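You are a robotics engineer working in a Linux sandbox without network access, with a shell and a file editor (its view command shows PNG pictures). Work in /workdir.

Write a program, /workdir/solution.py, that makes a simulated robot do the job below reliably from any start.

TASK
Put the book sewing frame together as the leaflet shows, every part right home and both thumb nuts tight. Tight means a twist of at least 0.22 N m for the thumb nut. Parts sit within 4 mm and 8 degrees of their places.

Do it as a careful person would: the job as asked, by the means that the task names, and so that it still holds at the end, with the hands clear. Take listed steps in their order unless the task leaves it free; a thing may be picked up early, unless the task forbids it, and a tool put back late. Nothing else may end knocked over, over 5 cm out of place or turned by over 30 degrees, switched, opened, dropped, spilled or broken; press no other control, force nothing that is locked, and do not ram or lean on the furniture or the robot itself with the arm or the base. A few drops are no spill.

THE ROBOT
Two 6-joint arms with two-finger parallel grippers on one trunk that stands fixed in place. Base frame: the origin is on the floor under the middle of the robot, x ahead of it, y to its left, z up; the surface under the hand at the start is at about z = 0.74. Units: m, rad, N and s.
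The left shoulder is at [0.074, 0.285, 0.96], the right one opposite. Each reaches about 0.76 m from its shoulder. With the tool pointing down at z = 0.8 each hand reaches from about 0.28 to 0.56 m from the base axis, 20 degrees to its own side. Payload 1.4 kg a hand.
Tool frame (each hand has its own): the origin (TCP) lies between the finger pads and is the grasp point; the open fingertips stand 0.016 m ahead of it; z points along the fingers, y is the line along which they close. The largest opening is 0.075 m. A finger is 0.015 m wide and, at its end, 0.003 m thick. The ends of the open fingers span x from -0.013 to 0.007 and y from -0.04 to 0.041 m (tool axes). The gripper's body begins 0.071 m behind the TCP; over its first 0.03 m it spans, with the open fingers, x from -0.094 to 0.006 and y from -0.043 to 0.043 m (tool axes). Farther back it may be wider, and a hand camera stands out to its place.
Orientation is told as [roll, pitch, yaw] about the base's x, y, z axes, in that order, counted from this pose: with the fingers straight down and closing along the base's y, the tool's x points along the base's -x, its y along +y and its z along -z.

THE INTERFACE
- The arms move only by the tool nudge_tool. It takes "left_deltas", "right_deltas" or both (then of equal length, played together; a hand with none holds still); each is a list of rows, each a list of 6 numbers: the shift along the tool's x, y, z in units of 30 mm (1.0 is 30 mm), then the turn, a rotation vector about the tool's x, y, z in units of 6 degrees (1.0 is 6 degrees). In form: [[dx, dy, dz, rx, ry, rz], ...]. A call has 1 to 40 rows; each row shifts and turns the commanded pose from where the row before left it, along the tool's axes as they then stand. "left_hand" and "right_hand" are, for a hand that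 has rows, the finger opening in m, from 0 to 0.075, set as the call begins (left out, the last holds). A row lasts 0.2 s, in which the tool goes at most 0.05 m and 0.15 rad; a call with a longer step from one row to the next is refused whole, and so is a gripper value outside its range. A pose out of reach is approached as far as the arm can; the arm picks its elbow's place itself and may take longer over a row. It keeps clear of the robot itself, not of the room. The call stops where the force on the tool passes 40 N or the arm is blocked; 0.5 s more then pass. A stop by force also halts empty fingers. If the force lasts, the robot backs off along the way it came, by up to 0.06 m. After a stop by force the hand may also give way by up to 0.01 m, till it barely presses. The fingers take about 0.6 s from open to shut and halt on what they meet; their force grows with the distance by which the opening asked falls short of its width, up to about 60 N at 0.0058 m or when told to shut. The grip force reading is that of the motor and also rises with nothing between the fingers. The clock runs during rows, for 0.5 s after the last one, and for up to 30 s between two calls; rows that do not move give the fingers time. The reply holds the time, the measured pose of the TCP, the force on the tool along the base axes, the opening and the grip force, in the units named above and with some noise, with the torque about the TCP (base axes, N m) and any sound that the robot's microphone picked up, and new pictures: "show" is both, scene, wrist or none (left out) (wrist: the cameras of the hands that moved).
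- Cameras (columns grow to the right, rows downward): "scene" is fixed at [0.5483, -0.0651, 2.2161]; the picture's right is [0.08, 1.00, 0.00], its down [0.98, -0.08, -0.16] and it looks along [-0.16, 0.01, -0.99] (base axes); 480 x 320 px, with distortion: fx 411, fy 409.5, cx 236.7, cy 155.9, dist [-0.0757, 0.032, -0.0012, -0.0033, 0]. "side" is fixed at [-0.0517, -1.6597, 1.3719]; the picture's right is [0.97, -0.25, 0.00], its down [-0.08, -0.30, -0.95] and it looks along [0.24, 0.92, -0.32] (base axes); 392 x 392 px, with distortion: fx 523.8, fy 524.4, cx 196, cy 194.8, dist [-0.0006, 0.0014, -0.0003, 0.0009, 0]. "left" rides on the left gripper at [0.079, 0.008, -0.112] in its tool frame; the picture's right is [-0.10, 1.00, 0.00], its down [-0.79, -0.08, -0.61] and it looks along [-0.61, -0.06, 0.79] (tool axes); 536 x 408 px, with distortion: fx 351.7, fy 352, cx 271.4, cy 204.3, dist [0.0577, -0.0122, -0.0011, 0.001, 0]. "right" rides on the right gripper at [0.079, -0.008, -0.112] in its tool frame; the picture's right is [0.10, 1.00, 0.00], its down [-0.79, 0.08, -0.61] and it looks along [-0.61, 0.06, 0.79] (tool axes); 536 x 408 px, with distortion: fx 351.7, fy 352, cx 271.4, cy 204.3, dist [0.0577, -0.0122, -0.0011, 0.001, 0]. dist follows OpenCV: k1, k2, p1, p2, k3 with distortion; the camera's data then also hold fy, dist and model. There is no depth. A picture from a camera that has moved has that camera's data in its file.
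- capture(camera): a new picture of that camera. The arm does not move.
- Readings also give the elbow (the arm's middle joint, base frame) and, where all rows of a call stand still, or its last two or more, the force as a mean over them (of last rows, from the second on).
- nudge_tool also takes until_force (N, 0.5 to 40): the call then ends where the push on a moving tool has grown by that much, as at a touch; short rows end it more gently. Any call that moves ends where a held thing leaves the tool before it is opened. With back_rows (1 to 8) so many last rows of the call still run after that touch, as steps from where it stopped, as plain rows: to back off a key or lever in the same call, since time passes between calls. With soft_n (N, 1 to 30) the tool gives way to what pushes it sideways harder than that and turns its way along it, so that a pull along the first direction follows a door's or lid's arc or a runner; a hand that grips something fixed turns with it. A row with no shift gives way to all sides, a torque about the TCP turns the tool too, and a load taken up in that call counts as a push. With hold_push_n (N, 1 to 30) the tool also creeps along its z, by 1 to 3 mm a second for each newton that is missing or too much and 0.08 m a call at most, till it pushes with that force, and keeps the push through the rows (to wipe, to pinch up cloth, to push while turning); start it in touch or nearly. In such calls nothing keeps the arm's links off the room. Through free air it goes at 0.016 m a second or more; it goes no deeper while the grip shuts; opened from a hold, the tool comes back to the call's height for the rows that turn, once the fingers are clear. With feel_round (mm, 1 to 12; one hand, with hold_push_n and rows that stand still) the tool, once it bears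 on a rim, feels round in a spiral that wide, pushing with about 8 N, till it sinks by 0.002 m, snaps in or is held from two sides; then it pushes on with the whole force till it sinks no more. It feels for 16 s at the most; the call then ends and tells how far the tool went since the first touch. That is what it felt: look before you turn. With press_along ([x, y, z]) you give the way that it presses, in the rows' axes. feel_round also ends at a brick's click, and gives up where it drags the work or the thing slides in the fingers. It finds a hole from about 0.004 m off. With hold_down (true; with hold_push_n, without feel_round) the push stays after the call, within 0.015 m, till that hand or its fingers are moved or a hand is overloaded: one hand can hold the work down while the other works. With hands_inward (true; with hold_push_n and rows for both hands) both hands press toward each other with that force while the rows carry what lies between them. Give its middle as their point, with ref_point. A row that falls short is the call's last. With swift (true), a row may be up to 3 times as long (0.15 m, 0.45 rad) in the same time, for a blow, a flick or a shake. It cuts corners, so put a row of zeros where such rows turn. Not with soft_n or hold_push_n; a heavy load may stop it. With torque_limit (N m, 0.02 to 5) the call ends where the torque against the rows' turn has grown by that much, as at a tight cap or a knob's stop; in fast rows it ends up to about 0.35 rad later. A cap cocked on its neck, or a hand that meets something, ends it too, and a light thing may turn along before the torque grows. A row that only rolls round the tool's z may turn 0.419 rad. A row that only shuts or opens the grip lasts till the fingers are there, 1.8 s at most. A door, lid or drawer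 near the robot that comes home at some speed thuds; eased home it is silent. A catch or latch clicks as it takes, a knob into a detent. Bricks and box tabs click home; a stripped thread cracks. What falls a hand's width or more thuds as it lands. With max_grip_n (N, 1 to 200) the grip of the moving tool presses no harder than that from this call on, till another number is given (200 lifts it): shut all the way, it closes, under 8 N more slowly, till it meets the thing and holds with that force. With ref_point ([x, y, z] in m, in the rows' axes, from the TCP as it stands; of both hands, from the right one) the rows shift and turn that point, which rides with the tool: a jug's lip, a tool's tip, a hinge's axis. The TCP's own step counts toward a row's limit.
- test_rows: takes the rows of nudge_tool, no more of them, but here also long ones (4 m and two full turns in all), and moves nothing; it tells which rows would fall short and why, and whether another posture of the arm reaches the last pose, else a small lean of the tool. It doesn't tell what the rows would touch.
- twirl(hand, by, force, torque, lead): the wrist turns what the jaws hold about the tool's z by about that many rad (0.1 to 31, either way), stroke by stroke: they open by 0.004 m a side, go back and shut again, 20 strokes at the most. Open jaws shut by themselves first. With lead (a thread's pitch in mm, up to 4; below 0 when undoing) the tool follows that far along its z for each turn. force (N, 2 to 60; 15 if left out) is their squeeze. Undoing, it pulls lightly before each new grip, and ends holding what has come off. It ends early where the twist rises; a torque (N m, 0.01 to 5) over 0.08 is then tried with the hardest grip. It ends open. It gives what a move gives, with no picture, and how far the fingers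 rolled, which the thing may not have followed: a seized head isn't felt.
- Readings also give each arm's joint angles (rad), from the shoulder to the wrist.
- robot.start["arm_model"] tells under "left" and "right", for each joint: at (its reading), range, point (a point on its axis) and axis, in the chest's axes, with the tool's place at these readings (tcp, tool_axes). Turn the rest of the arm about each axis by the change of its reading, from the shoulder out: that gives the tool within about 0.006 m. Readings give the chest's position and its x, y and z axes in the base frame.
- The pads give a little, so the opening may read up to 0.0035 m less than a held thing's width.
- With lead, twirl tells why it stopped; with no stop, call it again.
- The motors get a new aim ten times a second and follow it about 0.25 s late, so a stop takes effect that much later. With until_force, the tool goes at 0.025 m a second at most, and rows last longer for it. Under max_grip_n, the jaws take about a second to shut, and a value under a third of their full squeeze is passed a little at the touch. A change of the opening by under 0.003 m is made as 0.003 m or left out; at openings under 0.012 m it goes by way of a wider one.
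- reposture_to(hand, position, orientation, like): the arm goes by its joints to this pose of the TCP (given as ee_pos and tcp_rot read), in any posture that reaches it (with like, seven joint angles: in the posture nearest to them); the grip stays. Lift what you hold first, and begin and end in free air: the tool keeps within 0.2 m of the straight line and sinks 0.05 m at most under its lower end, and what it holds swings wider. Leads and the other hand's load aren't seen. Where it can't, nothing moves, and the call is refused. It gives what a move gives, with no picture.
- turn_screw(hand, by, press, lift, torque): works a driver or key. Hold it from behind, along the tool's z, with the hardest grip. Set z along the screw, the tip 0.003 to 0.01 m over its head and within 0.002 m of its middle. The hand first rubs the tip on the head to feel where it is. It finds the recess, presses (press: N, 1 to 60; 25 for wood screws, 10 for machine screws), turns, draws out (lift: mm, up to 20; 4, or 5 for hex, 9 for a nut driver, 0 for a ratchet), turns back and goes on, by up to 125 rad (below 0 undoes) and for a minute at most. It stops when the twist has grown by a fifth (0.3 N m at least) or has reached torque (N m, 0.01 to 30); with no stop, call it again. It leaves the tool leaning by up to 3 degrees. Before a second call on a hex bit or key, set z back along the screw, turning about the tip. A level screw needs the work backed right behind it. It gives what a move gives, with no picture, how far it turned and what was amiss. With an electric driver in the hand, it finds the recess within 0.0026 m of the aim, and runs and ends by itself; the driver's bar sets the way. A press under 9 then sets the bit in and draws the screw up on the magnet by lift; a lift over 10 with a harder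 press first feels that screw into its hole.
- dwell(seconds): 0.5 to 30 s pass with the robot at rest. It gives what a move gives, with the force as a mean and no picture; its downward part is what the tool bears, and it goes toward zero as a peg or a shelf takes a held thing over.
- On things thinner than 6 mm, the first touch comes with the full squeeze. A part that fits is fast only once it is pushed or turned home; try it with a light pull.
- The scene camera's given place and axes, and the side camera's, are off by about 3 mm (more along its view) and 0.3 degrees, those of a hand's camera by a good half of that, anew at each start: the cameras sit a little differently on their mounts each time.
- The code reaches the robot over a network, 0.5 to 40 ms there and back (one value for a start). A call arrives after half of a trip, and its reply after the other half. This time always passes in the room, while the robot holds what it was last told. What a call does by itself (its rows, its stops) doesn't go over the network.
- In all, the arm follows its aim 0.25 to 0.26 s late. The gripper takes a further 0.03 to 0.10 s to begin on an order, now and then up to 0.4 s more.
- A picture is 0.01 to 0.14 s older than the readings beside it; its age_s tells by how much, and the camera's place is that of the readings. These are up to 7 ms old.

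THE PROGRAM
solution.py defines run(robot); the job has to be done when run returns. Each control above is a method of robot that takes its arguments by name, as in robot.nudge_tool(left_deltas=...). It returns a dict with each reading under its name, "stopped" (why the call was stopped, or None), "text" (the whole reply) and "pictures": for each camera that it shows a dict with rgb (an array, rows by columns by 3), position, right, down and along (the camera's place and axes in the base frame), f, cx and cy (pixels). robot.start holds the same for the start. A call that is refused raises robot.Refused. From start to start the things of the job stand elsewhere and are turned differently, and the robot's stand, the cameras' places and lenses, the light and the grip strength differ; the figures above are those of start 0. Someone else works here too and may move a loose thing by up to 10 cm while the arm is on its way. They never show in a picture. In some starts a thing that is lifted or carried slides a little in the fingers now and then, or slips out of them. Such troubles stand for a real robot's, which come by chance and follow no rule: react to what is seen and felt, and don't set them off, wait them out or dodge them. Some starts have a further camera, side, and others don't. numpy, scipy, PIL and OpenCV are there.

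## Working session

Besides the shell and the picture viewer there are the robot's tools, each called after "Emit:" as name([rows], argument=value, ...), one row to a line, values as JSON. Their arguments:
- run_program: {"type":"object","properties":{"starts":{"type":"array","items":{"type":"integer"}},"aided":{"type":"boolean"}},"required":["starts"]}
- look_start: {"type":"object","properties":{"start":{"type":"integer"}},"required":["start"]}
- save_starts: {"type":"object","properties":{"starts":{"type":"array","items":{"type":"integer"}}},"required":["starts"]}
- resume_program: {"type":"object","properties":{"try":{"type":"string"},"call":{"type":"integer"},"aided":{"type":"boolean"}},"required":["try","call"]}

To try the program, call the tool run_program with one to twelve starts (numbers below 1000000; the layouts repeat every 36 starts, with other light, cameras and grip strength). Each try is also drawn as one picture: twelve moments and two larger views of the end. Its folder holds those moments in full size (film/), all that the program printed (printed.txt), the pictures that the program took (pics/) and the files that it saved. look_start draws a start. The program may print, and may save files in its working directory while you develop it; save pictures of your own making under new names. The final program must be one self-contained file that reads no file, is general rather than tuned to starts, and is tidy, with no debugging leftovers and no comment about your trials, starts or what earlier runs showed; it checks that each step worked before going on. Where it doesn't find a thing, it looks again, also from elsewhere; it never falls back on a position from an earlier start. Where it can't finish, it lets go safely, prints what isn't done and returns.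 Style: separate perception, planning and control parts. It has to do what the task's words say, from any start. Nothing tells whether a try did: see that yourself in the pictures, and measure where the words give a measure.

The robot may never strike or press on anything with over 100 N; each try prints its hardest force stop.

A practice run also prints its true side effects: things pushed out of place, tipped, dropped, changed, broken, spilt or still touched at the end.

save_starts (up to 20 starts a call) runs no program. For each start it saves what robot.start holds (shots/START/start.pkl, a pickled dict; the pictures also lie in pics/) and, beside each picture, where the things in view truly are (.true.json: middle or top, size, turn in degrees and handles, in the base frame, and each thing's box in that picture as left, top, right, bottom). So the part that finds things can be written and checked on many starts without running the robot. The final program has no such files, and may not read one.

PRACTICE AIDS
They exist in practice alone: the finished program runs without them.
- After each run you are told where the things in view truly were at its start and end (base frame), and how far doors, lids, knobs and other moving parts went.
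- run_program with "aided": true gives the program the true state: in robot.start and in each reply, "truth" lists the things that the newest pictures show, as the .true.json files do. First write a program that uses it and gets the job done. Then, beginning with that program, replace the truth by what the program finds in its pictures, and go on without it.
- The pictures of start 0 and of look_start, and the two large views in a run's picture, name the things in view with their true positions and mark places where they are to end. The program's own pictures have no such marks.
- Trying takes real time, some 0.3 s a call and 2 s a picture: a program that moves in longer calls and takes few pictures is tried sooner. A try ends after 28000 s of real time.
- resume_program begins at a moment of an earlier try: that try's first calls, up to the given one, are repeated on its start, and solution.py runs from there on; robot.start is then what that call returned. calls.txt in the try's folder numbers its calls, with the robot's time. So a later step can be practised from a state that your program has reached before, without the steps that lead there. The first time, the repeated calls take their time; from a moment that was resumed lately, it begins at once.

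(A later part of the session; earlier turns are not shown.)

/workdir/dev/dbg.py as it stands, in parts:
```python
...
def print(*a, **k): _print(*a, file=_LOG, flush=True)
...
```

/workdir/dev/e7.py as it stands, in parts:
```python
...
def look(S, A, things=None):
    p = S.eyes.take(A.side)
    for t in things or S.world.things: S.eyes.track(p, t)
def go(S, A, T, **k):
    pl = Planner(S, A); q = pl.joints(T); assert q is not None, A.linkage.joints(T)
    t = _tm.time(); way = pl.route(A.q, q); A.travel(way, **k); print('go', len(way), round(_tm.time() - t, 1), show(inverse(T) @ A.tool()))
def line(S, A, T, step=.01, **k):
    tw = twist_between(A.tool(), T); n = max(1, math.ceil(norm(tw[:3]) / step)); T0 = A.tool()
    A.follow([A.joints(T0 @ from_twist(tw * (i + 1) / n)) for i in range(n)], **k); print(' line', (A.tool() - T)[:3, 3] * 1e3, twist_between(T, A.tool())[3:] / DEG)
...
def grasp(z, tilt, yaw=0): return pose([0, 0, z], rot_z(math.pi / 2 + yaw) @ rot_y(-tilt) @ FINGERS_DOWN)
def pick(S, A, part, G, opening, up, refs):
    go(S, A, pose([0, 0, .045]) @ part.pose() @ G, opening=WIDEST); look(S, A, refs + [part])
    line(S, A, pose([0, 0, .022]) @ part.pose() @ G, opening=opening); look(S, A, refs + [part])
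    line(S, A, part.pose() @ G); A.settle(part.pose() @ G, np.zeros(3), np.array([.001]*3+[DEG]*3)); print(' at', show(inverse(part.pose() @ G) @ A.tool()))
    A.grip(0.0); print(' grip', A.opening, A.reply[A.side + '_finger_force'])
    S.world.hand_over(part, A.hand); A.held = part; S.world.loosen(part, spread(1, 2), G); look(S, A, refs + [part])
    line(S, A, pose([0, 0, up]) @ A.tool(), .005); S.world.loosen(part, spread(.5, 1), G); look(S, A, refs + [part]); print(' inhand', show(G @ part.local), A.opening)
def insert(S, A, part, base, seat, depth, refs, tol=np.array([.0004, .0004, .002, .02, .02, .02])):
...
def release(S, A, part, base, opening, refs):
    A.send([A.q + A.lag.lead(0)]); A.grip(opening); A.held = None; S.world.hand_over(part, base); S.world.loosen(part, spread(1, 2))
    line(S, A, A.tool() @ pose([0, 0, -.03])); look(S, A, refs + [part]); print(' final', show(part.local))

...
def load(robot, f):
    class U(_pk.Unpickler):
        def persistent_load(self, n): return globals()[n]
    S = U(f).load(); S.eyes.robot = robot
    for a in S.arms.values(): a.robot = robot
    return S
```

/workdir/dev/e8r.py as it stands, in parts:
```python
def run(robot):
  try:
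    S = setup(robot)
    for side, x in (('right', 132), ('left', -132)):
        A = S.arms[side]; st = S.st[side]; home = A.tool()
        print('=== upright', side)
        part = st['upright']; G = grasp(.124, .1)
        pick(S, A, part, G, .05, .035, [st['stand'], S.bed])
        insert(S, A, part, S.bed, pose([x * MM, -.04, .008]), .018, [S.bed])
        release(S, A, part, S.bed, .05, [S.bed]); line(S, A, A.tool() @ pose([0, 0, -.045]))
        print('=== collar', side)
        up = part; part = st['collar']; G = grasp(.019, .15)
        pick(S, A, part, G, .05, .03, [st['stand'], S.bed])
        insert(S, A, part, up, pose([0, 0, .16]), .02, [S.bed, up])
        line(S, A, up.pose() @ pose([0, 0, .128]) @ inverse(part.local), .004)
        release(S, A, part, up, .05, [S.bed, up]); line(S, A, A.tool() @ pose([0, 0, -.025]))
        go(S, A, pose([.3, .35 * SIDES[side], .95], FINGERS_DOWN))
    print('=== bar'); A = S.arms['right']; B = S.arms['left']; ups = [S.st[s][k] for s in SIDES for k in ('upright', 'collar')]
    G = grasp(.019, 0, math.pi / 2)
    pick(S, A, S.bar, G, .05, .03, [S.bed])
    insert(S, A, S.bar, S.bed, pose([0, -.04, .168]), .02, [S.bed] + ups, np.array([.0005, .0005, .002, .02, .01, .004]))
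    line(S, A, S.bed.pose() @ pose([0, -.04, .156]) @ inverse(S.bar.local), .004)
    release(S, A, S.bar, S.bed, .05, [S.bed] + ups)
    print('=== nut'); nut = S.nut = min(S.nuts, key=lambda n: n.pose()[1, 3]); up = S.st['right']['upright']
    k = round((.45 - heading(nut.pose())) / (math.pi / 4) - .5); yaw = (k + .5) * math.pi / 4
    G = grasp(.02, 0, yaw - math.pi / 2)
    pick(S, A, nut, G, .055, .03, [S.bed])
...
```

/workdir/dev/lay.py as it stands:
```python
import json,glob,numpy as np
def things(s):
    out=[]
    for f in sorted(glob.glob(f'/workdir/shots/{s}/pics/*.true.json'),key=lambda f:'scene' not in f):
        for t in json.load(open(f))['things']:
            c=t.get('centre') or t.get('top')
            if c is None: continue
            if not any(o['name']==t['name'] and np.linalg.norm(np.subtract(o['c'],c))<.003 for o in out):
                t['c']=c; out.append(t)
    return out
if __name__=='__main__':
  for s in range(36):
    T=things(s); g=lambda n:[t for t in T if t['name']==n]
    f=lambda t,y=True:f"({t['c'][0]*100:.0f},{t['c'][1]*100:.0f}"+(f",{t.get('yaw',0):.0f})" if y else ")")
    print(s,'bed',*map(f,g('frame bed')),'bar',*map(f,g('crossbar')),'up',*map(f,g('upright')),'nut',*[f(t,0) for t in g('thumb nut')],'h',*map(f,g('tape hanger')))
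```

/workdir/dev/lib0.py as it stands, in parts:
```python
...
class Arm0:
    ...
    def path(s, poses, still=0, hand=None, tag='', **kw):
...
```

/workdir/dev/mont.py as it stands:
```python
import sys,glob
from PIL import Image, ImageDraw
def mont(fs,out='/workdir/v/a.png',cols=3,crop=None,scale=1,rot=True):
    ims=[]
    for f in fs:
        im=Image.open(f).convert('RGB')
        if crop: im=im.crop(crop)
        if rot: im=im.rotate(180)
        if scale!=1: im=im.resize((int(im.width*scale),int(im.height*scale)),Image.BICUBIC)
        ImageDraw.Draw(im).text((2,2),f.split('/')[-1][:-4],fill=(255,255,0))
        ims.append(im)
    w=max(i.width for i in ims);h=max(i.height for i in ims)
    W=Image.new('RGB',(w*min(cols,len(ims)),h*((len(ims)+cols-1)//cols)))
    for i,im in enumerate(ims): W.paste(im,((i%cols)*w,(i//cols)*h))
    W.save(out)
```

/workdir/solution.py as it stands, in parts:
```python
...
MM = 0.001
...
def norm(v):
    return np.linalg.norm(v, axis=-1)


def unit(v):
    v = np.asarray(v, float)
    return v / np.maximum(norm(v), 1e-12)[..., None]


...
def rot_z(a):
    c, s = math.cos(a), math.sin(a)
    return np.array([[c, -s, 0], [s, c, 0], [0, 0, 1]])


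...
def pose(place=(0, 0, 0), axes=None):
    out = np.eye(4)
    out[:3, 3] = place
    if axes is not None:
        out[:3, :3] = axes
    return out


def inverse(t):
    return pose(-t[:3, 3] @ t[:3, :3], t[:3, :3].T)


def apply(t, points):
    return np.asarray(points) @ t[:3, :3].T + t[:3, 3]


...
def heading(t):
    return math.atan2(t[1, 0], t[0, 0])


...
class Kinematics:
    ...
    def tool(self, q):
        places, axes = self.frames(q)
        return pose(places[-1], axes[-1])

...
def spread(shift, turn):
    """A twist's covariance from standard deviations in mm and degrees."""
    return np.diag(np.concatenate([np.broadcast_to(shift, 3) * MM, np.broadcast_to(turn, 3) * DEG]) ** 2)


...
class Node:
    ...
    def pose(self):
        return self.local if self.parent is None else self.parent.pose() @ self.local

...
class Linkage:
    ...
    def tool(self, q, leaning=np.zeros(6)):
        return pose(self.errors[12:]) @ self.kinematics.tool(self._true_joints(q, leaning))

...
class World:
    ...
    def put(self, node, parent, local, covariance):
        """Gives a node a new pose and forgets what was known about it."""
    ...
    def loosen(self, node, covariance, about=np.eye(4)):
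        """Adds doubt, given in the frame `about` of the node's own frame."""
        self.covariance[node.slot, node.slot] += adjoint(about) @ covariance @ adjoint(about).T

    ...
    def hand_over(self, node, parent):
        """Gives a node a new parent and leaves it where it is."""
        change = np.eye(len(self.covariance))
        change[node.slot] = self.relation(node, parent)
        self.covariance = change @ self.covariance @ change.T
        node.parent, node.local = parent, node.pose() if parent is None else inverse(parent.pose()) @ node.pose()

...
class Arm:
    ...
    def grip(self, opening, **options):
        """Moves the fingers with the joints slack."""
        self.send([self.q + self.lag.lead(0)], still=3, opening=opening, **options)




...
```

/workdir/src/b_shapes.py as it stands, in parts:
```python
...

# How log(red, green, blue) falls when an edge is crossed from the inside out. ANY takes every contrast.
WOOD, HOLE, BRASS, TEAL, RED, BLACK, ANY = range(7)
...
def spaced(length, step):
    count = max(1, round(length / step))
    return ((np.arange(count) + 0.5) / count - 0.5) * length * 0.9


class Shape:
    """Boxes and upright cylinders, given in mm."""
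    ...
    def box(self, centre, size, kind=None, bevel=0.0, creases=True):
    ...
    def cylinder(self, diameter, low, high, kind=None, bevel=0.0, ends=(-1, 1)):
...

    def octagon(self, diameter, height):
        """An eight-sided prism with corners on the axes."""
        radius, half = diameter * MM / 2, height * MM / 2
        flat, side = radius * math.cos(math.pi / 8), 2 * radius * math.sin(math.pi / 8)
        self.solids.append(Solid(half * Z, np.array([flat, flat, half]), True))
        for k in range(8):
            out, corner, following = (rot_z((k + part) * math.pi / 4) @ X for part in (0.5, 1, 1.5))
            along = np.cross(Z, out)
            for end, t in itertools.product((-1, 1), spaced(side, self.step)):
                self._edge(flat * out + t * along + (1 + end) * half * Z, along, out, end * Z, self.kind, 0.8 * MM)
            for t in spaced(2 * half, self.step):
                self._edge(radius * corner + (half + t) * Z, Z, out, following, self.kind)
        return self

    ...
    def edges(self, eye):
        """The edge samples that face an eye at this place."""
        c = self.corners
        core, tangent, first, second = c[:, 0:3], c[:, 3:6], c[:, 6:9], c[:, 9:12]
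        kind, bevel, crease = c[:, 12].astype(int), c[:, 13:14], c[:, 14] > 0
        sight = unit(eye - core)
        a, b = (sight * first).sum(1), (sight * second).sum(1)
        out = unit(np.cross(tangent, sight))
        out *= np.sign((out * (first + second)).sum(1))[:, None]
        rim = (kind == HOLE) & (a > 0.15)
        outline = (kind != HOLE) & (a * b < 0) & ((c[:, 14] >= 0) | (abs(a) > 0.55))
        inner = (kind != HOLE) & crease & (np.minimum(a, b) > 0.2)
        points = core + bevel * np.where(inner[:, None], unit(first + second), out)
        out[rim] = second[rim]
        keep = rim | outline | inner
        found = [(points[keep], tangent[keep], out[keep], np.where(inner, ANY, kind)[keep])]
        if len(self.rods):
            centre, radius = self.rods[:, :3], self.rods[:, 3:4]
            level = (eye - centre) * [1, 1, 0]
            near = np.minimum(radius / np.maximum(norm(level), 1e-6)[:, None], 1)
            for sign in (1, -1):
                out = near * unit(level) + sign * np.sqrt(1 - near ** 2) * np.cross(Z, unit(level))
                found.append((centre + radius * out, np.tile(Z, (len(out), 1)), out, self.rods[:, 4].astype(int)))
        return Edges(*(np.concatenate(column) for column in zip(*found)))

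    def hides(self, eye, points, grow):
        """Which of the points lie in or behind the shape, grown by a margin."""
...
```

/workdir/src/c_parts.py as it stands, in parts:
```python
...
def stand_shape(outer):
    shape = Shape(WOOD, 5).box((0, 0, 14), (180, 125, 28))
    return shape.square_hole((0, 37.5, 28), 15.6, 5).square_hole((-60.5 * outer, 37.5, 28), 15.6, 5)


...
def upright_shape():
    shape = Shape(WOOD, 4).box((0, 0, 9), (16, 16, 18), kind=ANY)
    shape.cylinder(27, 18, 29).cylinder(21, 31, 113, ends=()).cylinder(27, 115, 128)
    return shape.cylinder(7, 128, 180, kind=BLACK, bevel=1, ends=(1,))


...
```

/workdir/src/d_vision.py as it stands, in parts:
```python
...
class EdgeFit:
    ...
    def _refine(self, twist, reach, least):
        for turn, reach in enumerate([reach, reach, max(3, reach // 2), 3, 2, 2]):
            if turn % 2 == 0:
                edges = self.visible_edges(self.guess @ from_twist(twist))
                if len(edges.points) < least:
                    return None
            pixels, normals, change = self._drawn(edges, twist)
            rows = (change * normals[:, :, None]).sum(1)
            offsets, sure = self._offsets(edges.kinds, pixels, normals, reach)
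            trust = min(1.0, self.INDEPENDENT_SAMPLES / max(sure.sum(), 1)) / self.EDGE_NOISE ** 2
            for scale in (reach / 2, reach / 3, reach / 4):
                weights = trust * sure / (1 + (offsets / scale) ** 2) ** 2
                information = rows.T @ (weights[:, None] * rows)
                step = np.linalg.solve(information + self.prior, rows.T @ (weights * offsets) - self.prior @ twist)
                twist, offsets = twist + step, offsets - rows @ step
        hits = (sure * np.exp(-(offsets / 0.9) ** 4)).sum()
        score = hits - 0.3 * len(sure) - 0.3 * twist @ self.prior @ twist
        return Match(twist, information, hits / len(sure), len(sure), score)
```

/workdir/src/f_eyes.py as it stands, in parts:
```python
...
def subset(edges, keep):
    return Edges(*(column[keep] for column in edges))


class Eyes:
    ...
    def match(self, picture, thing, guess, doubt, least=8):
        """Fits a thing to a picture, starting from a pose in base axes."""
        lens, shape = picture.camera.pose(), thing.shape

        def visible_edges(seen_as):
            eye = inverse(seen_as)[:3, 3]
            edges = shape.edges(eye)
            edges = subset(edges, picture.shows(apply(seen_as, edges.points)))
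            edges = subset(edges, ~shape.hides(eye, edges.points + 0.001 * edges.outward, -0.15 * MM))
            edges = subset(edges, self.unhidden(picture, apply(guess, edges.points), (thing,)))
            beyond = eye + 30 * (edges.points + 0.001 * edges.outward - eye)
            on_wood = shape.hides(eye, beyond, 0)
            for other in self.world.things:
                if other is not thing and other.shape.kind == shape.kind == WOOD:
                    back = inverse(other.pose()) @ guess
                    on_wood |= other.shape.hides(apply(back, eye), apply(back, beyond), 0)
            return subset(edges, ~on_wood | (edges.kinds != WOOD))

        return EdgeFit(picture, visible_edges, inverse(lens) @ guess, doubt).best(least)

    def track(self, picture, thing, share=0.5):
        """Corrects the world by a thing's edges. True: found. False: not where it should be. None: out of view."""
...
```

```bash
cd /workdir; awk '/=== upright left/{f=1} f{print; n++} n>42{exit}' runs/012_start22/log.txt | cut -c1-120; grep -E ' p(1[1-9]|2[0-2]) (upright|collar)' runs/012_start22/log.txt
```

```text
=== upright left
go 3 1.8 [ 2.7 -1.3 -1.5] [-0.1  0.4 -0.4]
    p25 stand True 0.98/68 [ -3.4 -12.9  -0.9] [-1.3  0.7 -6.6]
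    p25 upright True 0.62/67 [-0.1  0.8 -0.5] [-0.4  0.2 -0.1]
 line [-1.2 -0.4 -2.2] [ 0.   0.6 -0.4]
    p26 stand True 0.99/75 [-2.8  0.7  0.5] [-0.  -0.   0.4]
    p26 upright True 0.60/71 [-0.5 -0.1 -0. ] [-0.1 -0.2  0. ]
 line [-2.2  3.5 -2.2] [-0.1  0.4 -0.1]
 at [ 0.2 -0.4  0.7] [-0.2  0.2  0.1]
 grip 0.0256 57.2
    p27 stand True 0.99/72 [-0.6  0.4  0. ] [0.1 0.1 0.1]
    p27 upright False 0.37/54 [ 2.5 -1.5 -0.9] [-0.6 -1.6 -0. ]
 line [ 0.2  0.2 -1.7] [-0.  -0.2 -0. ]
    p28 stand True 0.99/74 [-0.2 -0.2  0.1] [-0.   0.   0.1]
    p28 upright False 0.30/76 [ 1.8 -2.3 -0.1] [-1.3 -1.3 -0.2]
 inhand [-0.6  1.1  1.1] [ 0.3 -0.1  0.2] 0.0254
go 3 3.7 [ 4.4 -1.8 -2.2] [0.1 1.  0.6]
    p29 bed True 0.96/179 [ 1.3  3.4 -0.6] [ 0.2 -0.  -0.3]
    p29 upright False 0.19/39 [ 3.4 -2.  -0.2] [-1.  -3.1  0.8]
 line [ 2.2  1.9 12.4] [ 0.7 -0.7 -0.5]
    p30 bed True 0.91/134 [-0.7 -0.6 -0.2] [-0.2 -0.  -0. ]
    p30 upright True 0.50/37 [1.6 3.5 0.1] [ 3.1 -0.5  0.2]
 rel [ 2.1  7.6 34.7] [ 3.9 -1.3  0.7]
 settle [ 5.  17.  33.9] [ 5.1 -1.5 -0.6]
 settle [ 5.  16.2 33.9] [ 4.8 -1.4 -0.5]
 settle [ 4.9 15.8 33.7] [ 4.4 -1.3 -0.2]
 settle [ 5.3 15.1 33.6] [ 4.  -1.1 -0.3]
 line [ 9.8 -0.6 20.6] [ 1.4 -3.1 -0.5]
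 rel [ 3.9 16.3 32.6] [ 3.1 -1.4  0.4]
    p31 bed True 0.85/132 [ 1.1 -3.4 -0.3] [-0.5 -0.1 -0.3]
    p31 upright False 0.48/42 [-0.7 -5.7  0. ] [-2.4  0.3  0.1]
 seen [ 3.  18.8 33. ] [ 3.6 -1.3  0.7]
 settle [ 3.7 17.4 33.3] [ 2.8 -1.3  0.1]
 settle [ 3.9 16.7 33. ] [ 2. -1.  0.]
 settle [ 4.  15.6 32.9] [ 1.3 -0.8  0. ]
 settle [ 4.3 14.8 32.7] [ 0.4 -0.5 -0. ]
 line [ 8.1 -2.9 21.7] [ 0.9 -3.9 -0.1]
 rel [ 5.1 16.4 33.8] [ 3.9 -0.9 -0. ]
    p32 bed True 0.86/133 [ 1.9 -0.3  1. ] [-0.  -0.3 -0.1]
    p32 upright True 0.58/45 [ -1.7 -16.1  -1.7] [-6.2  0.7  1.6]
 seen [ 1.8  0.5 30.6] [-2.2  0.   1.7]
 settle [ 0.5  2.  31. ] [ 0.7 -1.1  0.6]
 settle [ 4.8 17.9 28. ] [ 2.3 -1.7  0.8]
    p11 upright True 0.52/30 [-6.3 -0.2  0.2] [ 1.9  0.2 -0. ]
    p12 collar True 0.97/64 [0.7 0.1 0. ] [-0. -0. -0.]
    p13 collar True 0.99/64 [-0.1 -0.1  0.1] [-0. -0. -0.]
    p14 collar True 0.99/40 [-0.1 -0.3  0.8] [-0.2 -0.1 -0. ]
    p15 collar True 0.99/40 [ 0.  -0.3  0.3] [-0.  0. -0.]
    p16 upright False 0.50/22 [ 0.7 -1.7 -0.2] [-0.6 -0.1  0. ]
    p16 collar True 0.96/40 [-0.   0.2 -0.2] [-0.1  0.1  0. ]
    p17 upright False 0.46/14 [ 0.2 -0.4 -0.1] [-0.2 -0.1 -0. ]
    p17 collar True 0.96/40 [-0.   0.1 -0.1] [-0.  0.  0.]
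    p18 upright False 0.39/14 [-0.2  0.4 -0. ] [ 0.1 -0.1 -0. ]
    p18 collar True 0.95/40 [-0.   0.1 -0.1] [ 0.1 -0.1 -0. ]
    p19 upright False 0.43/14 [ 0.1 -0.2 -0.1] [-0.1 -0.   0. ]
    p19 collar True 0.96/40 [ 0.   0.1 -0.1] [ 0.1 -0.1 -0. ]
    p20 collar True 0.96/40 [-0.   0.1 -0. ] [ 0.1  0.  -0. ]
    p21 collar True 0.95/40 [-0. -0.  0.] [-0.1  0.1  0. ]
    p22 upright False 0.46/14 [ 0.  -0.1 -0.1] [-0.1 -0.2 -0. ]
    p22 collar True 0.95/40 [0.  0.  0.1] [ 0.1 -0.1  0. ]
```

```bash
cd /workdir; python -c "
import sys,glob; sys.path.insert(0,'dev')
from mont import mont
mont([glob.glob(f'runs/012_start22/d{n:03d}_*.jpg')[0] for n in (11,17,26,28,29,30)],cols=6,crop=(420,20,680,720),scale=1)"
```

```text
(no output)
```

View /workdir/v/a.png

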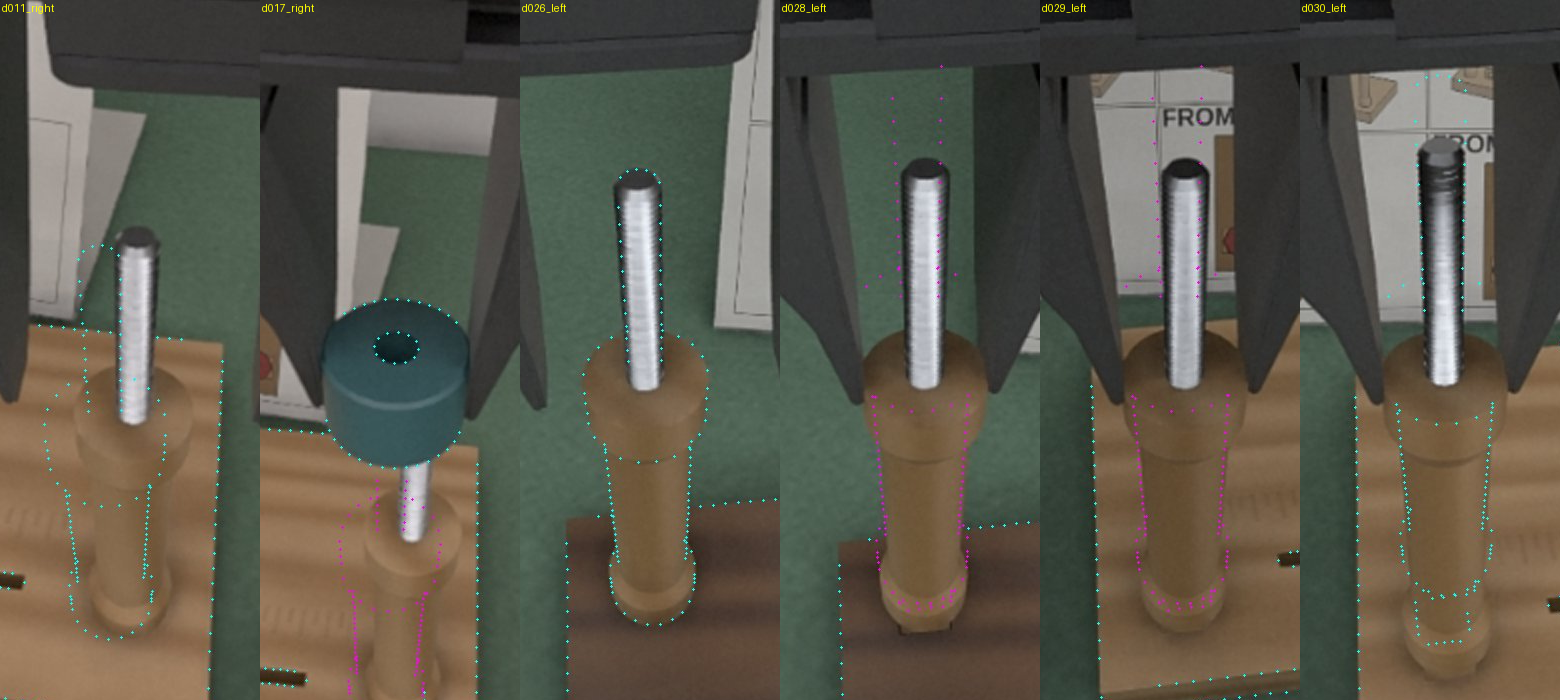

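```bash
cd /workdir; python -c "
import sys,glob; sys.path.insert(0,'dev')
from mont import mont
mont([glob.glob(f'runs/012_start22/d{n:03d}_*.jpg')[0] for n in (5,6,27,28)],cols=6,crop=(420,20,680,720),scale=1)"
```

```text
(no output)
```

View /workdir/v/a.png

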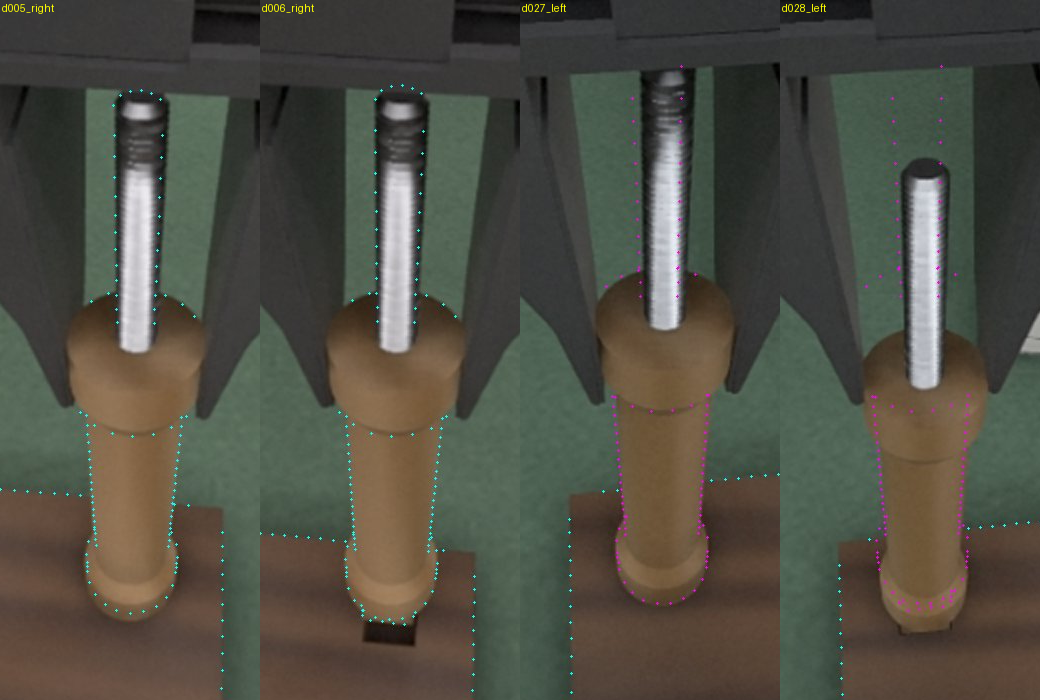

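```bash
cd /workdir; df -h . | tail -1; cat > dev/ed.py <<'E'
def sub(f,a,b,n=1):
    f='/workdir/'+f; s=open(f).read(); assert a in s,(f,a); open(f,'w').write(s.replace(a,b,n))
def between(f,a,b,new):
    f='/workdir/'+f; s=open(f).read(); i=s.index(a); j=s.index(b,i) if b else len(s); open(f,'w').write(s[:i]+new+s[j:])
E
cd dev; python - <<'E'
from ed import *
f='src/b_shapes.py'
between(f,'# How log(red','Solid =','''# For each kind of edge: how log(red, green, blue) falls when it is crossed from the inside out (ANY takes every
# contrast), and how vague its place is.
WOOD, WALNUT, HOLE, BRASS, TEAL, RED, BLACK, GLEAM, ANY = range(9)
CONTRASTS = np.array([[1, -1, 0], [1, -1, 0], [0.33, 0.33, 0.33], [0.5, 0.5, -1], [-1, 0, 1], [1, -1, 0],
                      [0, -1, 0], [0, 0, 1], [0, 0, 0]], np.float32)
VAGUENESS = np.array([0.3, 0.3, 0.2, 0.3, 0.25, 0.25, 0.3, 0.9, 0.35]) * MM

''')
f='src/c_parts.py'
sub(f,'shape = Shape(WOOD, 5).box((0, 0, 14)','shape = Shape(WALNUT, 5).box((0, 0, 14)')
sub(f,'return shape.cylinder(7, 128, 180, kind=BLACK, bevel=1, ends=(1,))','return shape.cylinder(7.8, 128, 180, kind=BLACK, bevel=1, ends=(1,)).gleam(5.6, 130, 170)')
sub('src/b_shapes.py','''    def octagon(''','''    def gleam(self, width, low, high):
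        """The bright streak along a steel rod."""
        for t in spaced((high - low) * MM, self.step):
            self.rods = np.vstack([self.rods, [0, 0, (low + high) * MM / 2 + t, width * MM / 2, GLEAM]])
        return self

    def octagon(''')
sub('src/b_shapes.py','''            for sign in (1, -1):
                out = near''','''            centre = centre + 4.5 * MM * unit(eye - centre) / norm(unit(eye - centre)[:, :2]).clip(0.3)[:, None] * (self.rods[:, 4:] == GLEAM)
            for sign in (1, -1):
                out = near''')
f='src/f_eyes.py'
between(f,"            on_wood = shape","        return EdgeFit",'''            kinds = edges.kinds.copy()
            for other in self.world.things if shape.kind == WOOD else ():
                if other.shape.kind in (WOOD, WALNUT):
                    back = np.eye(4) if other is thing else inverse(other.pose()) @ guess
                    behind = other.shape.hides(apply(back, eye), apply(back, beyond), 0) & (edges.kinds == WOOD)
                    kinds[behind & (kinds >= 0)] = -1 if other.shape.kind == WOOD else BRASS
            return subset(edges._replace(kinds=kinds), kinds >= 0)

''')
f='src/d_vision.py'
sub(f,'''            for scale in (reach / 2, reach / 3, reach / 4):
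                weights = trust * sure / (1 + (offsets / scale) ** 2) ** 2
''','''            vague = np.hypot(1, VAGUENESS[edges.kinds] * norm(rows[:, :3]))
            for scale in (reach / 2, reach / 3, reach / 4):
                weights = trust * sure / (vague + (offsets / scale) ** 2 / vague) ** 2
''')
sub(f,'np.exp(-(offsets / 0.9) ** 4)','np.exp(-(offsets / (0.85 * vague)) ** 4)')
sub(f,'[reach, reach, max(3, reach // 2), 3, 2, 2]','[reach, reach, max(3, reach // 2), 3, 2.5, 2.5]')
f='dev/e7.py'
sub(f,"    for t in things or S.world.things: S.eyes.track(p, t)","""    for t in things or S.world.things:
        if S.eyes.track(p, t, .6) is False and t is A.held:
            S.world.loosen(t, spread((6, .5, 10), (1, 6, 1)), inverse(t.local)); S.eyes.track(p, t, .6)""")
sub(f,"S.world.loosen(part, spread(1, 2))","S.world.loosen(part, spread(.5, .4))")
E
cd ..; cat src/[a-k]_*.py dev/dbg.py dev/e7.py dev/e8r.py > solution.py
```

```text
/dev/vda        252G  1.7G   80G   3% /
```

Emit:
run_program(starts=[22,16], aided=true)

```text
start 22: the program ran to its end; ended at 145 s after 126 calls; force stops 0; side effects: frame crossbar is still touched; picture: runs/013_start22/film.png
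truly, at the start (base frame, m): frame bed middle [0.459, 0.021, 0.753], turned -88.0 degrees; tape anchor middle [0.382, 0.305, 0.773], turned -81.0 degrees; tape hanger middle [0.203, 0.279, 0.747], turned 3.0 degrees; tape anchor middle [0.392, 0.245, 0.773], turned -81.0 degrees; tape hanger middle [0.258, 0.419, 0.747], turned 156.0 degrees; tape anchor middle [0.335, -0.265, 0.773], turned -90.0 degrees; tape hanger middle [0.205, -0.215, 0.747], turned -16.0 degrees; tape anchor middle [0.335, -0.205, 0.773], turned -90.0 degrees; tape hanger middle [0.332, -0.421, 0.747], turned -107.0 degrees; upright middle [0.446, 0.378, 0.84], turned -81.0 degrees; height collar middle [0.374, 0.366, 0.778], turned -81.0 degrees; upright middle [0.41, -0.327, 0.84], turned -90.0 degrees; height collar middle [0.337, -0.327, 0.778], turned -90.0 degrees; crossbar middle [0.29, 0.061, 0.748], turned -98.0 degrees; thumb nut middle [0.216, 0.186, 0.749], turned -15.0 degrees; thumb nut middle [0.216, -0.103, 0.749], turned 71.0 degrees
truly, at the end (base frame, m): frame bed middle [0.459, 0.021, 0.753], turned -88.0 degrees; tape anchor middle [0.382, 0.305, 0.773], turned -81.0 degrees; tape hanger middle [0.203, 0.279, 0.747], turned 3.0 degrees; tape anchor middle [0.392, 0.245, 0.773], turned -81.0 degrees; tape hanger middle [0.258, 0.419, 0.747], turned 156.0 degrees; tape anchor middle [0.335, -0.265, 0.773], turned -90.0 degrees; tape hanger middle [0.205, -0.215, 0.747], turned -16.0 degrees; tape anchor middle [0.335, -0.205, 0.773], turned -90.0 degrees; tape hanger middle [0.332, -0.421, 0.747], turned -107.0 degrees; upright middle [0.414, 0.151, 0.838], turned -87.0 degrees; height collar middle [0.414, 0.152, 0.886], turned -87.0 degrees; upright middle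 [0.424, -0.113, 0.838], turned -88.0 degrees; height collar middle [0.424, -0.112, 0.886], turned -88.0 degrees; crossbar middle [0.289, 0.059, 0.772], turned -98.0 degrees; thumb nut middle [0.216, 0.186, 0.749], turned -15.0 degrees; thumb nut middle [0.216, -0.103, 0.749], turned 71.0 degrees

start 16: the program ran to its end; ended at 146 s after 124 calls; force stops 0; side effects: frame crossbar is still touched; picture: runs/013_start16/film.png
truly, at the start (base frame, m): frame bed middle [0.473, -0.008, 0.753], turned -90.0 degrees; tape anchor middle [0.374, 0.345, 0.773], turned -90.0 degrees; tape hanger middle [0.58, 0.213, 0.747], turned -14.0 degrees; tape anchor middle [0.375, 0.285, 0.773], turned -90.0 degrees; tape hanger middle [0.485, 0.203, 0.747], turned -101.0 degrees; tape anchor middle [0.392, -0.343, 0.773], turned -57.0 degrees; tape hanger middle [0.258, -0.248, 0.747], turned 57.0 degrees; tape anchor middle [0.359, -0.293, 0.773], turned -57.0 degrees; tape hanger middle [0.384, -0.235, 0.768], turned 63.0 degrees; upright middle [0.449, 0.407, 0.84], turned -90.0 degrees; height collar middle [0.376, 0.407, 0.778], turned -90.0 degrees; upright middle [0.488, -0.354, 0.84], turned -57.0 degrees; height collar middle [0.427, -0.394, 0.778], turned -57.0 degrees; crossbar middle [0.322, 0.033, 0.748], turned -91.0 degrees; thumb nut middle [0.266, 0.2, 0.749], turned 179.0 degrees; thumb nut middle [0.258, -0.172, 0.749], turned -91.0 degrees
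truly, at the end (base frame, m): frame bed middle [0.473, -0.008, 0.753], turned -90.0 degrees; tape anchor middle [0.374, 0.345, 0.773], turned -90.0 degrees; tape hanger middle [0.58, 0.213, 0.747], turned -14.0 degrees; tape anchor middle [0.375, 0.285, 0.773], turned -90.0 degrees; tape hanger middle [0.485, 0.203, 0.747], turned -101.0 degrees; tape anchor middle [0.392, -0.343, 0.773], turned -57.0 degrees; tape hanger middle [0.258, -0.248, 0.747], turned 57.0 degrees; tape anchor middle [0.359, -0.293, 0.773], turned -57.0 degrees; tape hanger middle [0.384, -0.235, 0.768], turned 63.0 degrees; upright middle [0.432, 0.124, 0.838], turned -90.0 degrees; height collar middle [0.431, 0.125, 0.886], turned -89.0 degrees; upright middle [0.434, -0.14, 0.838], turned -89.0 degrees; height collar middle [0.434, -0.141, 0.886], turned -90.0 degrees; crossbar middle [0.321, 0.031, 0.77], turned -92.0 degrees; thumb nut middle [0.266, 0.2, 0.749], turned 179.0 degrees; thumb nut middle [0.258, -0.172, 0.749], turned -91.0 degrees
```

```bash
cd /workdir; ls -l --time-style=full-iso runs/013_*/d001* runs/013_*/film.png | cut -c30-; for s in 22 16; do grep -E '===|seen|!!|Error|File|final|upright (T|F)' runs/013_start$s/log.txt | awk '/upright (T|F)/{printf "%s ",$4; next}{print}' | cut -c1-150; done; python -c "
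import sys; sys.path.insert(0,'dev')
from lay import *
for s in range(36):
  for t in things(s):
    if t['name'] in('tape hanger','thumb nut','crossbar') and (t['c'][2]>.7495 or t['c'][2]<.7465): print(s,t)"
```

```text
320 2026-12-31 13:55:36.379471782 +0000 runs/013_start16/d001_right.jpg
506 1970-01-01 00:00:00.000000000 +0000 runs/013_start16/film.png
008 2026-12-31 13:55:36.374434021 +0000 runs/013_start22/d001_right.jpg
095 1970-01-01 00:00:00.000000000 +0000 runs/013_start22/film.png
=== upright right
0.57/121 0.70/120 0.63/103 0.74/115 0.77/60 0.77/60 0.75/52  seen [-0.4 -1.5 11.1] [-0.6  0.2  0. ]
0.79/47  seen [ 0.4 -1.6  0.2] [-0.4 -0.1  0.4]
0.82/50  final [132.6 -40.6   9.2] [ 0.1 -0.1 -0.4]
=== collar right
0.39/39 0.40/32 0.33/17  seen [-1.1  0.2 11.4] [-0.  -0.2  0.2]
 seen [ 2.2 -1.6 -3.6] [-0.7  0.6 -0.2]
0.52/40  final [ -1.1   0.7 126.2] [-0.1 -0.1 -0.6]
=== upright left
0.56/120 0.69/121 0.60/98 0.60/99 0.74/109 0.66/57 0.72/57 0.71/52  seen [ 0.8 -0.5 13.5] [-0.3 -0.2  0.5]
0.73/49  seen [-0.3 -1.   0.6] [-0.7  0.2 -0.6]
0.83/50  final [-132.   -40.6    9.1] [-0.4 -0.3  0.1]
=== collar left
0.39/44 0.47/33 0.51/24  seen [-0.9  1.3 14.4] [ 0.  -0.   0.3]
0.30/16  seen [ -0.1  -2.4 -13.8] [-1.2  0.2 -0.1]
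0.67/38  final [ -0.5   1.3 127.2] [ 0.   0.  -0.1]
=== bar
  File "solution.py", line 1246, in run
  File "solution.py", line 1198, in insert
  File "solution.py", line 1181, in go
AssertionError: None
=== upright right
0.45/120 0.56/120 0.66/104 0.72/115 0.79/57 0.79/57 0.80/52  seen [-0.6 -1.  12.7] [-0.6  0.4 -0.2]
0.81/49  seen [ 0.2 -1.9  0.4] [-0.9  0.1 -0.1]
0.80/50  final [132.2 -41.7   9.2] [-0.4  0.1 -0.6]
=== collar right
0.31/40 0.29/28 0.26/20  seen [-1.   0.9 12.6] [0.  0.4 0. ]
0.18/14  seen [  3.5  -3.5 -10.4] [-0.9 -1.7 -0.1]
0.64/40  final [  0.7   0.4 124.8] [ 0.9  0.4 -0. ]
=== upright left
0.53/120 0.70/118 0.62/103 0.73/112 0.76/59 0.73/60 0.75/54  seen [-0.1  0.6 10.3] [ 0.3  0.  -0.5]
0.79/50  seen [-0.2 -0.  -0.4] [-0.2 -0.1 -0.2]
0.78/50  final [-132.   -40.2    8.9] [ 0.  -0.3  0.3]
=== collar left
0.31/39 0.34/36 0.39/28  seen [-0.1  0.2 19.3] [ 0.6 -0.1  0. ]
0.29/20  seen [ 0.1  1.1 12.7] [ 0.3 -0.1  0.1]
0.35/19  seen [ -2.7  -5.6 -14.2] [-2.1  2.   0. ]
0.65/38  final [ -0.7  -0.4 127.6] [-0.5  0.  -0.7]
=== bar
  File "solution.py", line 1246, in run
  File "solution.py", line 1198, in insert
  File "solution.py", line 1181, in go
AssertionError: None
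8 {'name': 'tape hanger', 'centre': [0.309, 0.041, 0.742], 'size': [0.02, 0.02, 0.056], 'yaw': 94.0, 'tilt': 61, 'foot_top_z': [0.719, 0.764], 'box': [287, 204, 296, 222], 'c': [0.309, 0.041, 0.742]}
16 {'name': 'tape hanger', 'centre': [0.384, -0.235, 0.768], 'size': [0.02, 0.02, 0.056], 'yaw': 63.0, 'tilt': 2, 'foot_top_z': [0.74, 0.796], 'box': [170, 109, 176, 120], 'c': [0.384, -0.235, 0.768]}
30 {'name': 'tape hanger', 'centre': [0.344, -0.172, 0.768], 'size': [0.02, 0.02, 0.056], 'yaw': -150.0, 'tilt': 0, 'foot_top_z': [0.74, 0.796], 'box': [298, 145, 306, 152], 'c': [0.344, -0.172, 0.768]}
```

```bash
cd /workdir; python - <<'E'
s=open('dev/e8r.py').read()
s='''def run(robot):
  S = load(robot, open('/workdir/runs/013_start22/state.pkl', 'rb'))
  try:
    A = S.arms['right']; line(S, A, pose([0, 0, -.029]) @ A.tool()); release(S, A, S.bar, None, .05, [S.bed])
'''+s[s.index("    print('=== bar')"):].replace("G = grasp(.019, 0, math.pi / 2)","G = pose([.02, 0, 0]) @ grasp(.018, .4, math.pi / 2)")
open('dev/e9r.py','w').write(s)
E
cat src/[a-k]_*.py dev/dbg.py dev/e7.py dev/e9r.py > solution.py
```

```text
(no output)
```

Emit:
resume_program(try="013_start22", call=126)

```text
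start 22: the program ran to its end; ended at 163 s after 17 calls; force stops 0; side effects: none; picture: runs/014_start22/film.png
truly, at the start (base frame, m): frame bed middle [0.459, 0.021, 0.753], turned -88.0 degrees; tape anchor middle [0.382, 0.305, 0.773], turned -81.0 degrees; tape hanger middle [0.203, 0.279, 0.747], turned 3.0 degrees; tape anchor middle [0.392, 0.245, 0.773], turned -81.0 degrees; tape hanger middle [0.258, 0.419, 0.747], turned 156.0 degrees; tape anchor middle [0.335, -0.265, 0.773], turned -90.0 degrees; tape hanger middle [0.205, -0.215, 0.747], turned -16.0 degrees; tape anchor middle [0.335, -0.205, 0.773], turned -90.0 degrees; tape hanger middle [0.332, -0.421, 0.747], turned -107.0 degrees; upright middle [0.446, 0.378, 0.84], turned -81.0 degrees; height collar middle [0.374, 0.366, 0.778], turned -81.0 degrees; upright middle [0.41, -0.327, 0.84], turned -90.0 degrees; height collar middle [0.337, -0.327, 0.778], turned -90.0 degrees; crossbar middle [0.29, 0.061, 0.748], turned -98.0 degrees; thumb nut middle [0.216, 0.186, 0.749], turned -15.0 degrees; thumb nut middle [0.216, -0.103, 0.749], turned 71.0 degrees
truly, at the end (base frame, m): frame bed middle [0.459, 0.021, 0.753], turned -88.0 degrees; tape anchor middle [0.382, 0.305, 0.773], turned -81.0 degrees; tape hanger middle [0.203, 0.279, 0.747], turned 3.0 degrees; tape anchor middle [0.392, 0.245, 0.773], turned -81.0 degrees; tape hanger middle [0.258, 0.419, 0.747], turned 156.0 degrees; tape anchor middle [0.335, -0.265, 0.773], turned -90.0 degrees; tape hanger middle [0.205, -0.215, 0.747], turned -16.0 degrees; tape anchor middle [0.335, -0.205, 0.773], turned -90.0 degrees; tape hanger middle [0.332, -0.421, 0.747], turned -107.0 degrees; upright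 middle [0.414, 0.151, 0.838], turned -87.0 degrees; height collar middle [0.414, 0.152, 0.886], turned -87.0 degrees; upright middle [0.424, -0.113, 0.838], turned -88.0 degrees; height collar middle [0.424, -0.112, 0.886], turned -88.0 degrees; crossbar middle [0.287, 0.057, 0.748], turned -99.0 degrees; thumb nut middle [0.216, 0.186, 0.749], turned -15.0 degrees; thumb nut middle [0.216, -0.103, 0.749], turned 71.0 degrees
```

```bash
cd /workdir; cut -c1-140 runs/014_start22/log.txt | tail -42
```

```text
 line [-1.3 -1.4  4.3] [-0.1  0.3  0. ]
 line [-0.4 -1.7 -1. ] [-0.2  0.5  0.1]
    p1 bed True 0.66/57 [0.5 0.3 0.4] [ 0.1  0.1 -0.1]
    p1 crossbar True 0.89/120 [0.3 0.3 0. ] [-0.   0.8 -0.1]
 final [288.2  56.6 741.3] [  0.7  -2.  -98.3]
=== bar
go 1 1.3 [-3.4 -0.2 -0.3] [ 0.2 -0.4 -0.2]
    p2 bed True 0.78/77 [-2.4  1.3  2.5] [ 0.4  0.4 -0.1]
    p2 crossbar True 0.98/137 [ 0.1 -0.1  0.5] [-0.2  0.5 -0.1]
 line [-2.1 -3.3 -5. ] [-0.2  0.7  0.1]
    p3 bed True 0.66/71 [ 0.  -0.5 -0.4] [ 0.   0.  -0.1]
    p3 crossbar True 0.98/154 [ 0.1 -0.  -0.3] [ 0.1  0.1 -0. ]
 line [-2.5 -3.3  0.1] [-0.4  0.9  0.2]
 at [ 3.2  2.  -1.5] [-0.2  0.9  0. ]
 grip 0.0275 57.0
    p4 bed True 0.65/71 [-0.5  0.1  1.1] [ 0.2 -0.   0.1]
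    p4 crossbar True 0.98/119 [-1.3 -1.9  0.4] [ 0.   0.1 -0.4]
  !! 162.8 ['stopped in row 6 (right hand): the held thing left the tool; the commanded pose is now the measured one']
Traceback (most recent call last):
  File "solution.py", line 1232, in run
    pick(S, A, S.bar, G, .05, .03, [S.bed])
    ~~~~^^^^^^^^^^^^^^^^^^^^^^^^^^^^^^^^^^^
  File "solution.py", line 1194, in pick
    line(S, A, pose([0, 0, up]) @ A.tool(), .005); S.world.loosen(part, spread(.5, 1), G); look(S, A, refs + [part]); print(' inhand', show(
    ~~~~^^^^^^^^^^^^^^^^^^^^^^^^^^^^^^^^^^^^^^^^^
  File "solution.py", line 1185, in line
    A.follow([A.joints(T0 @ from_twist(tw * (i + 1) / n)) for i in range(n)], **k); print(' line', (A.tool() - T)[:3, 3] * 1e3, twist_betwee
    ~~~~~~~~^^^^^^^^^^^^^^^^^^^^^^^^^^^^^^^^^^^^^^^^^^^^^^^^^^^^^^^^^^^^^^^^^^^^^^
  File "solution.py", line 1074, in follow
    raise Setback(f"the {self.side} arm stopped: {self.reply['stopped'] or 'out of reach'}")
<run_path>.Setback: the right arm stopped: stopped in row 6 (right hand): the held thing left the tool; the commanded pose is now the measur
```

```bash
cd /workdir; cd dev; python - <<'E'
from ed import *
sub('dev/e9r.py',"    pick(S, A, S.bar, G, .05, .03, [S.bed])\n","""    for _ in range(3):
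        try: pick(S, A, S.bar, G, .05, .03, [S.bed]); break
        except Setback:
            print(A.opening, A.reply['right_finger_force']); A.grip(.06); A.held = None; S.world.hand_over(S.bar, None); T = S.bar.pose()
            S.world.put(S.bar, None, pose([*T[:2, 3], .74], rot_z(heading(T))), spread((4, 4, 0), (0, 0, 2)))
""")
E
cd ..; cat src/[a-k]_*.py dev/dbg.py dev/e7.py dev/e9r.py > solution.py
```

```text
(no output)
```

Emit:
resume_program(try="013_start22", call=126)

```text
start 22: the program ran to its end; ended at 192 s after 47 calls; force stops 0; side effects: none; picture: runs/015_start22/film.png
truly, at the start (base frame, m): frame bed middle [0.459, 0.021, 0.753], turned -88.0 degrees; tape anchor middle [0.382, 0.305, 0.773], turned -81.0 degrees; tape hanger middle [0.203, 0.279, 0.747], turned 3.0 degrees; tape anchor middle [0.392, 0.245, 0.773], turned -81.0 degrees; tape hanger middle [0.258, 0.419, 0.747], turned 156.0 degrees; tape anchor middle [0.335, -0.265, 0.773], turned -90.0 degrees; tape hanger middle [0.205, -0.215, 0.747], turned -16.0 degrees; tape anchor middle [0.335, -0.205, 0.773], turned -90.0 degrees; tape hanger middle [0.332, -0.421, 0.747], turned -107.0 degrees; upright middle [0.446, 0.378, 0.84], turned -81.0 degrees; height collar middle [0.374, 0.366, 0.778], turned -81.0 degrees; upright middle [0.41, -0.327, 0.84], turned -90.0 degrees; height collar middle [0.337, -0.327, 0.778], turned -90.0 degrees; crossbar middle [0.29, 0.061, 0.748], turned -98.0 degrees; thumb nut middle [0.216, 0.186, 0.749], turned -15.0 degrees; thumb nut middle [0.216, -0.103, 0.749], turned 71.0 degrees
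truly, at the end (base frame, m): frame bed middle [0.459, 0.021, 0.753], turned -88.0 degrees; tape anchor middle [0.382, 0.305, 0.773], turned -81.0 degrees; tape hanger middle [0.203, 0.279, 0.747], turned 3.0 degrees; tape anchor middle [0.392, 0.245, 0.773], turned -81.0 degrees; tape hanger middle [0.258, 0.419, 0.747], turned 156.0 degrees; tape anchor middle [0.335, -0.265, 0.773], turned -90.0 degrees; tape hanger middle [0.205, -0.215, 0.747], turned -16.0 degrees; tape anchor middle [0.335, -0.205, 0.773], turned -90.0 degrees; tape hanger middle [0.332, -0.421, 0.747], turned -107.0 degrees; upright middle [0.413, 0.151, 0.838], turned -88.0 degrees; height collar middle [0.414, 0.151, 0.886], turned -88.0 degrees; upright middle [0.424, -0.113, 0.838], turned -88.0 degrees; crossbar middle [0.42, 0.019, 0.904], turned -88.0 degrees; thumb nut middle [0.216, 0.186, 0.749], turned -15.0 degrees; thumb nut middle [0.216, -0.103, 0.749], turned 71.0 degrees; parts stand middle [0.419, 0.311, 0.754], turned -81.0 degrees
```

```bash
cd /workdir; grep -v -E '^    p.*(bed|collar|upright)|~~|\^\^' runs/015_start22/log.txt | cut -c1-140 | uniq | tail -48
```

```text
go 3 4.1 [1.8 0.7 4. ] [0.4 0.4 0.4]
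    p6 crossbar True 0.86/124 [-0.  -0.1 -0. ] [-0.1  0.  -0. ]
 line [ 0.4 -0.3 -3.4] [ 0.3  0.3 -0.1]
    p7 crossbar True 0.87/123 [-0. -0. -0.] [-0.1  0.  -0. ]
 rel [ 0.5 -0.5 19.9] [-0.  -0.4  0. ]
 settle [-0.8 -0.3 20.4] [ 0.2 -0.3  0.1]
 settle [ 0.7  0.9 20.9] [ 0.5 -0.6 -0.1]
 settle [-0.7  0.1 22.9] [ 0.5 -0.2  0. ]
 settle [ 0.8  1.2 21.9] [ 0.7 -0.7 -0.1]
 line [3.7 1.5 5.5] [ 1.  -0.5 -0.2]
 rel [-1.6  4.1 19.7] [ 1.   0.5 -0.2]
    p8 crossbar True 0.84/124 [ 0.1  0.  -0.2] [ 0.  -0.5 -0.2]
 seen [-1.8  4.8 20. ] [ 1.2  0.2 -0.4]
 settle [-1.2  0.6 23.3] [0.8 0.4 0.1]
 settle [ 1.  -0.4 22.1] [ 0.5 -0.1  0. ]
 settle [-0.1 -1.1 22.5] [0.2 0.3 0.1]
 settle [-1.6  2.7 23.1] [1.1 0.5 0. ]
 line [3.  2.7 5.5] [ 0.8 -0.6 -0.4]
 rel [-2.8  3.4 19.7] [0.9 0.6 0. ]
    p9 crossbar True 0.85/123 [-0.   0.  -0.1] [ 0.1 -0.3 -0. ]
 seen [-2.9  3.6 19.7] [1.1 0.2 0.1]
 settle [-1.2  0.4 21.9] [ 0.7 -0.1  0.1]
 settle [-0.5  0.1 21.3] [ 0.6 -0.2  0.1]
 settle [-0.7 -0.  21.3] [ 0.6 -0.2  0.1]
 settle [ 0.1  0.7 21.2] [ 0.8 -0.4 -0.1]
 line [ 1.4  0.3 -4.3] [-0.1  0.2  0.1]
 rel [-0.2  1.4  9.7] [-0.2 -0.2 -0. ]
    p10 crossbar True 0.87/122 [-0.1 -0.  -0. ] [-0. -0.  0.]
 seen [-0.2  1.3  9.4] [-0.2 -0.2 -0. ]
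 line [-4.7 -1.8 -6.7] [-1.3  0.9  0.5]
 rel [ 2.  -5.2 -7.1] [-1.4 -1.   0.1]
    p11 crossbar True 0.89/115 [-0. -0. -0.] [0. 0. 0.]
 seen [ 2.6 -4.6 -7.7] [-1.3 -1.1 -0.1]
 line [ 2.2 -0.9  1.3] [0.2 0.  0.1]
 line [-0.  -0.2  2.7] [ 0.1 -0.2 -0.1]
    p12 crossbar True 0.82/135 [ 0.3 -0.1 -0.5] [0.1 0.1 0. ]
 final [  0.4 -39.  156.2] [0.2 0.1 0. ]
=== nut
Traceback (most recent call last):
  File "solution.py", line 1243, in run
  File "solution.py", line 1189, in pick
    go(S, A, pose([0, 0, .045]) @ part.pose() @ G, opening=WIDEST); look(S, A, refs + [part])
  File "solution.py", line 1182, in go
    t = _tm.time(); way = pl.route(A.q, q); A.travel(way, **k); print('go', len(way), round(_tm.time() - t, 1), show(inverse(T) @ A.tool()))
  File "solution.py", line 1082, in travel
    for end in way:
TypeError: 'NoneType' object is not iterable
```

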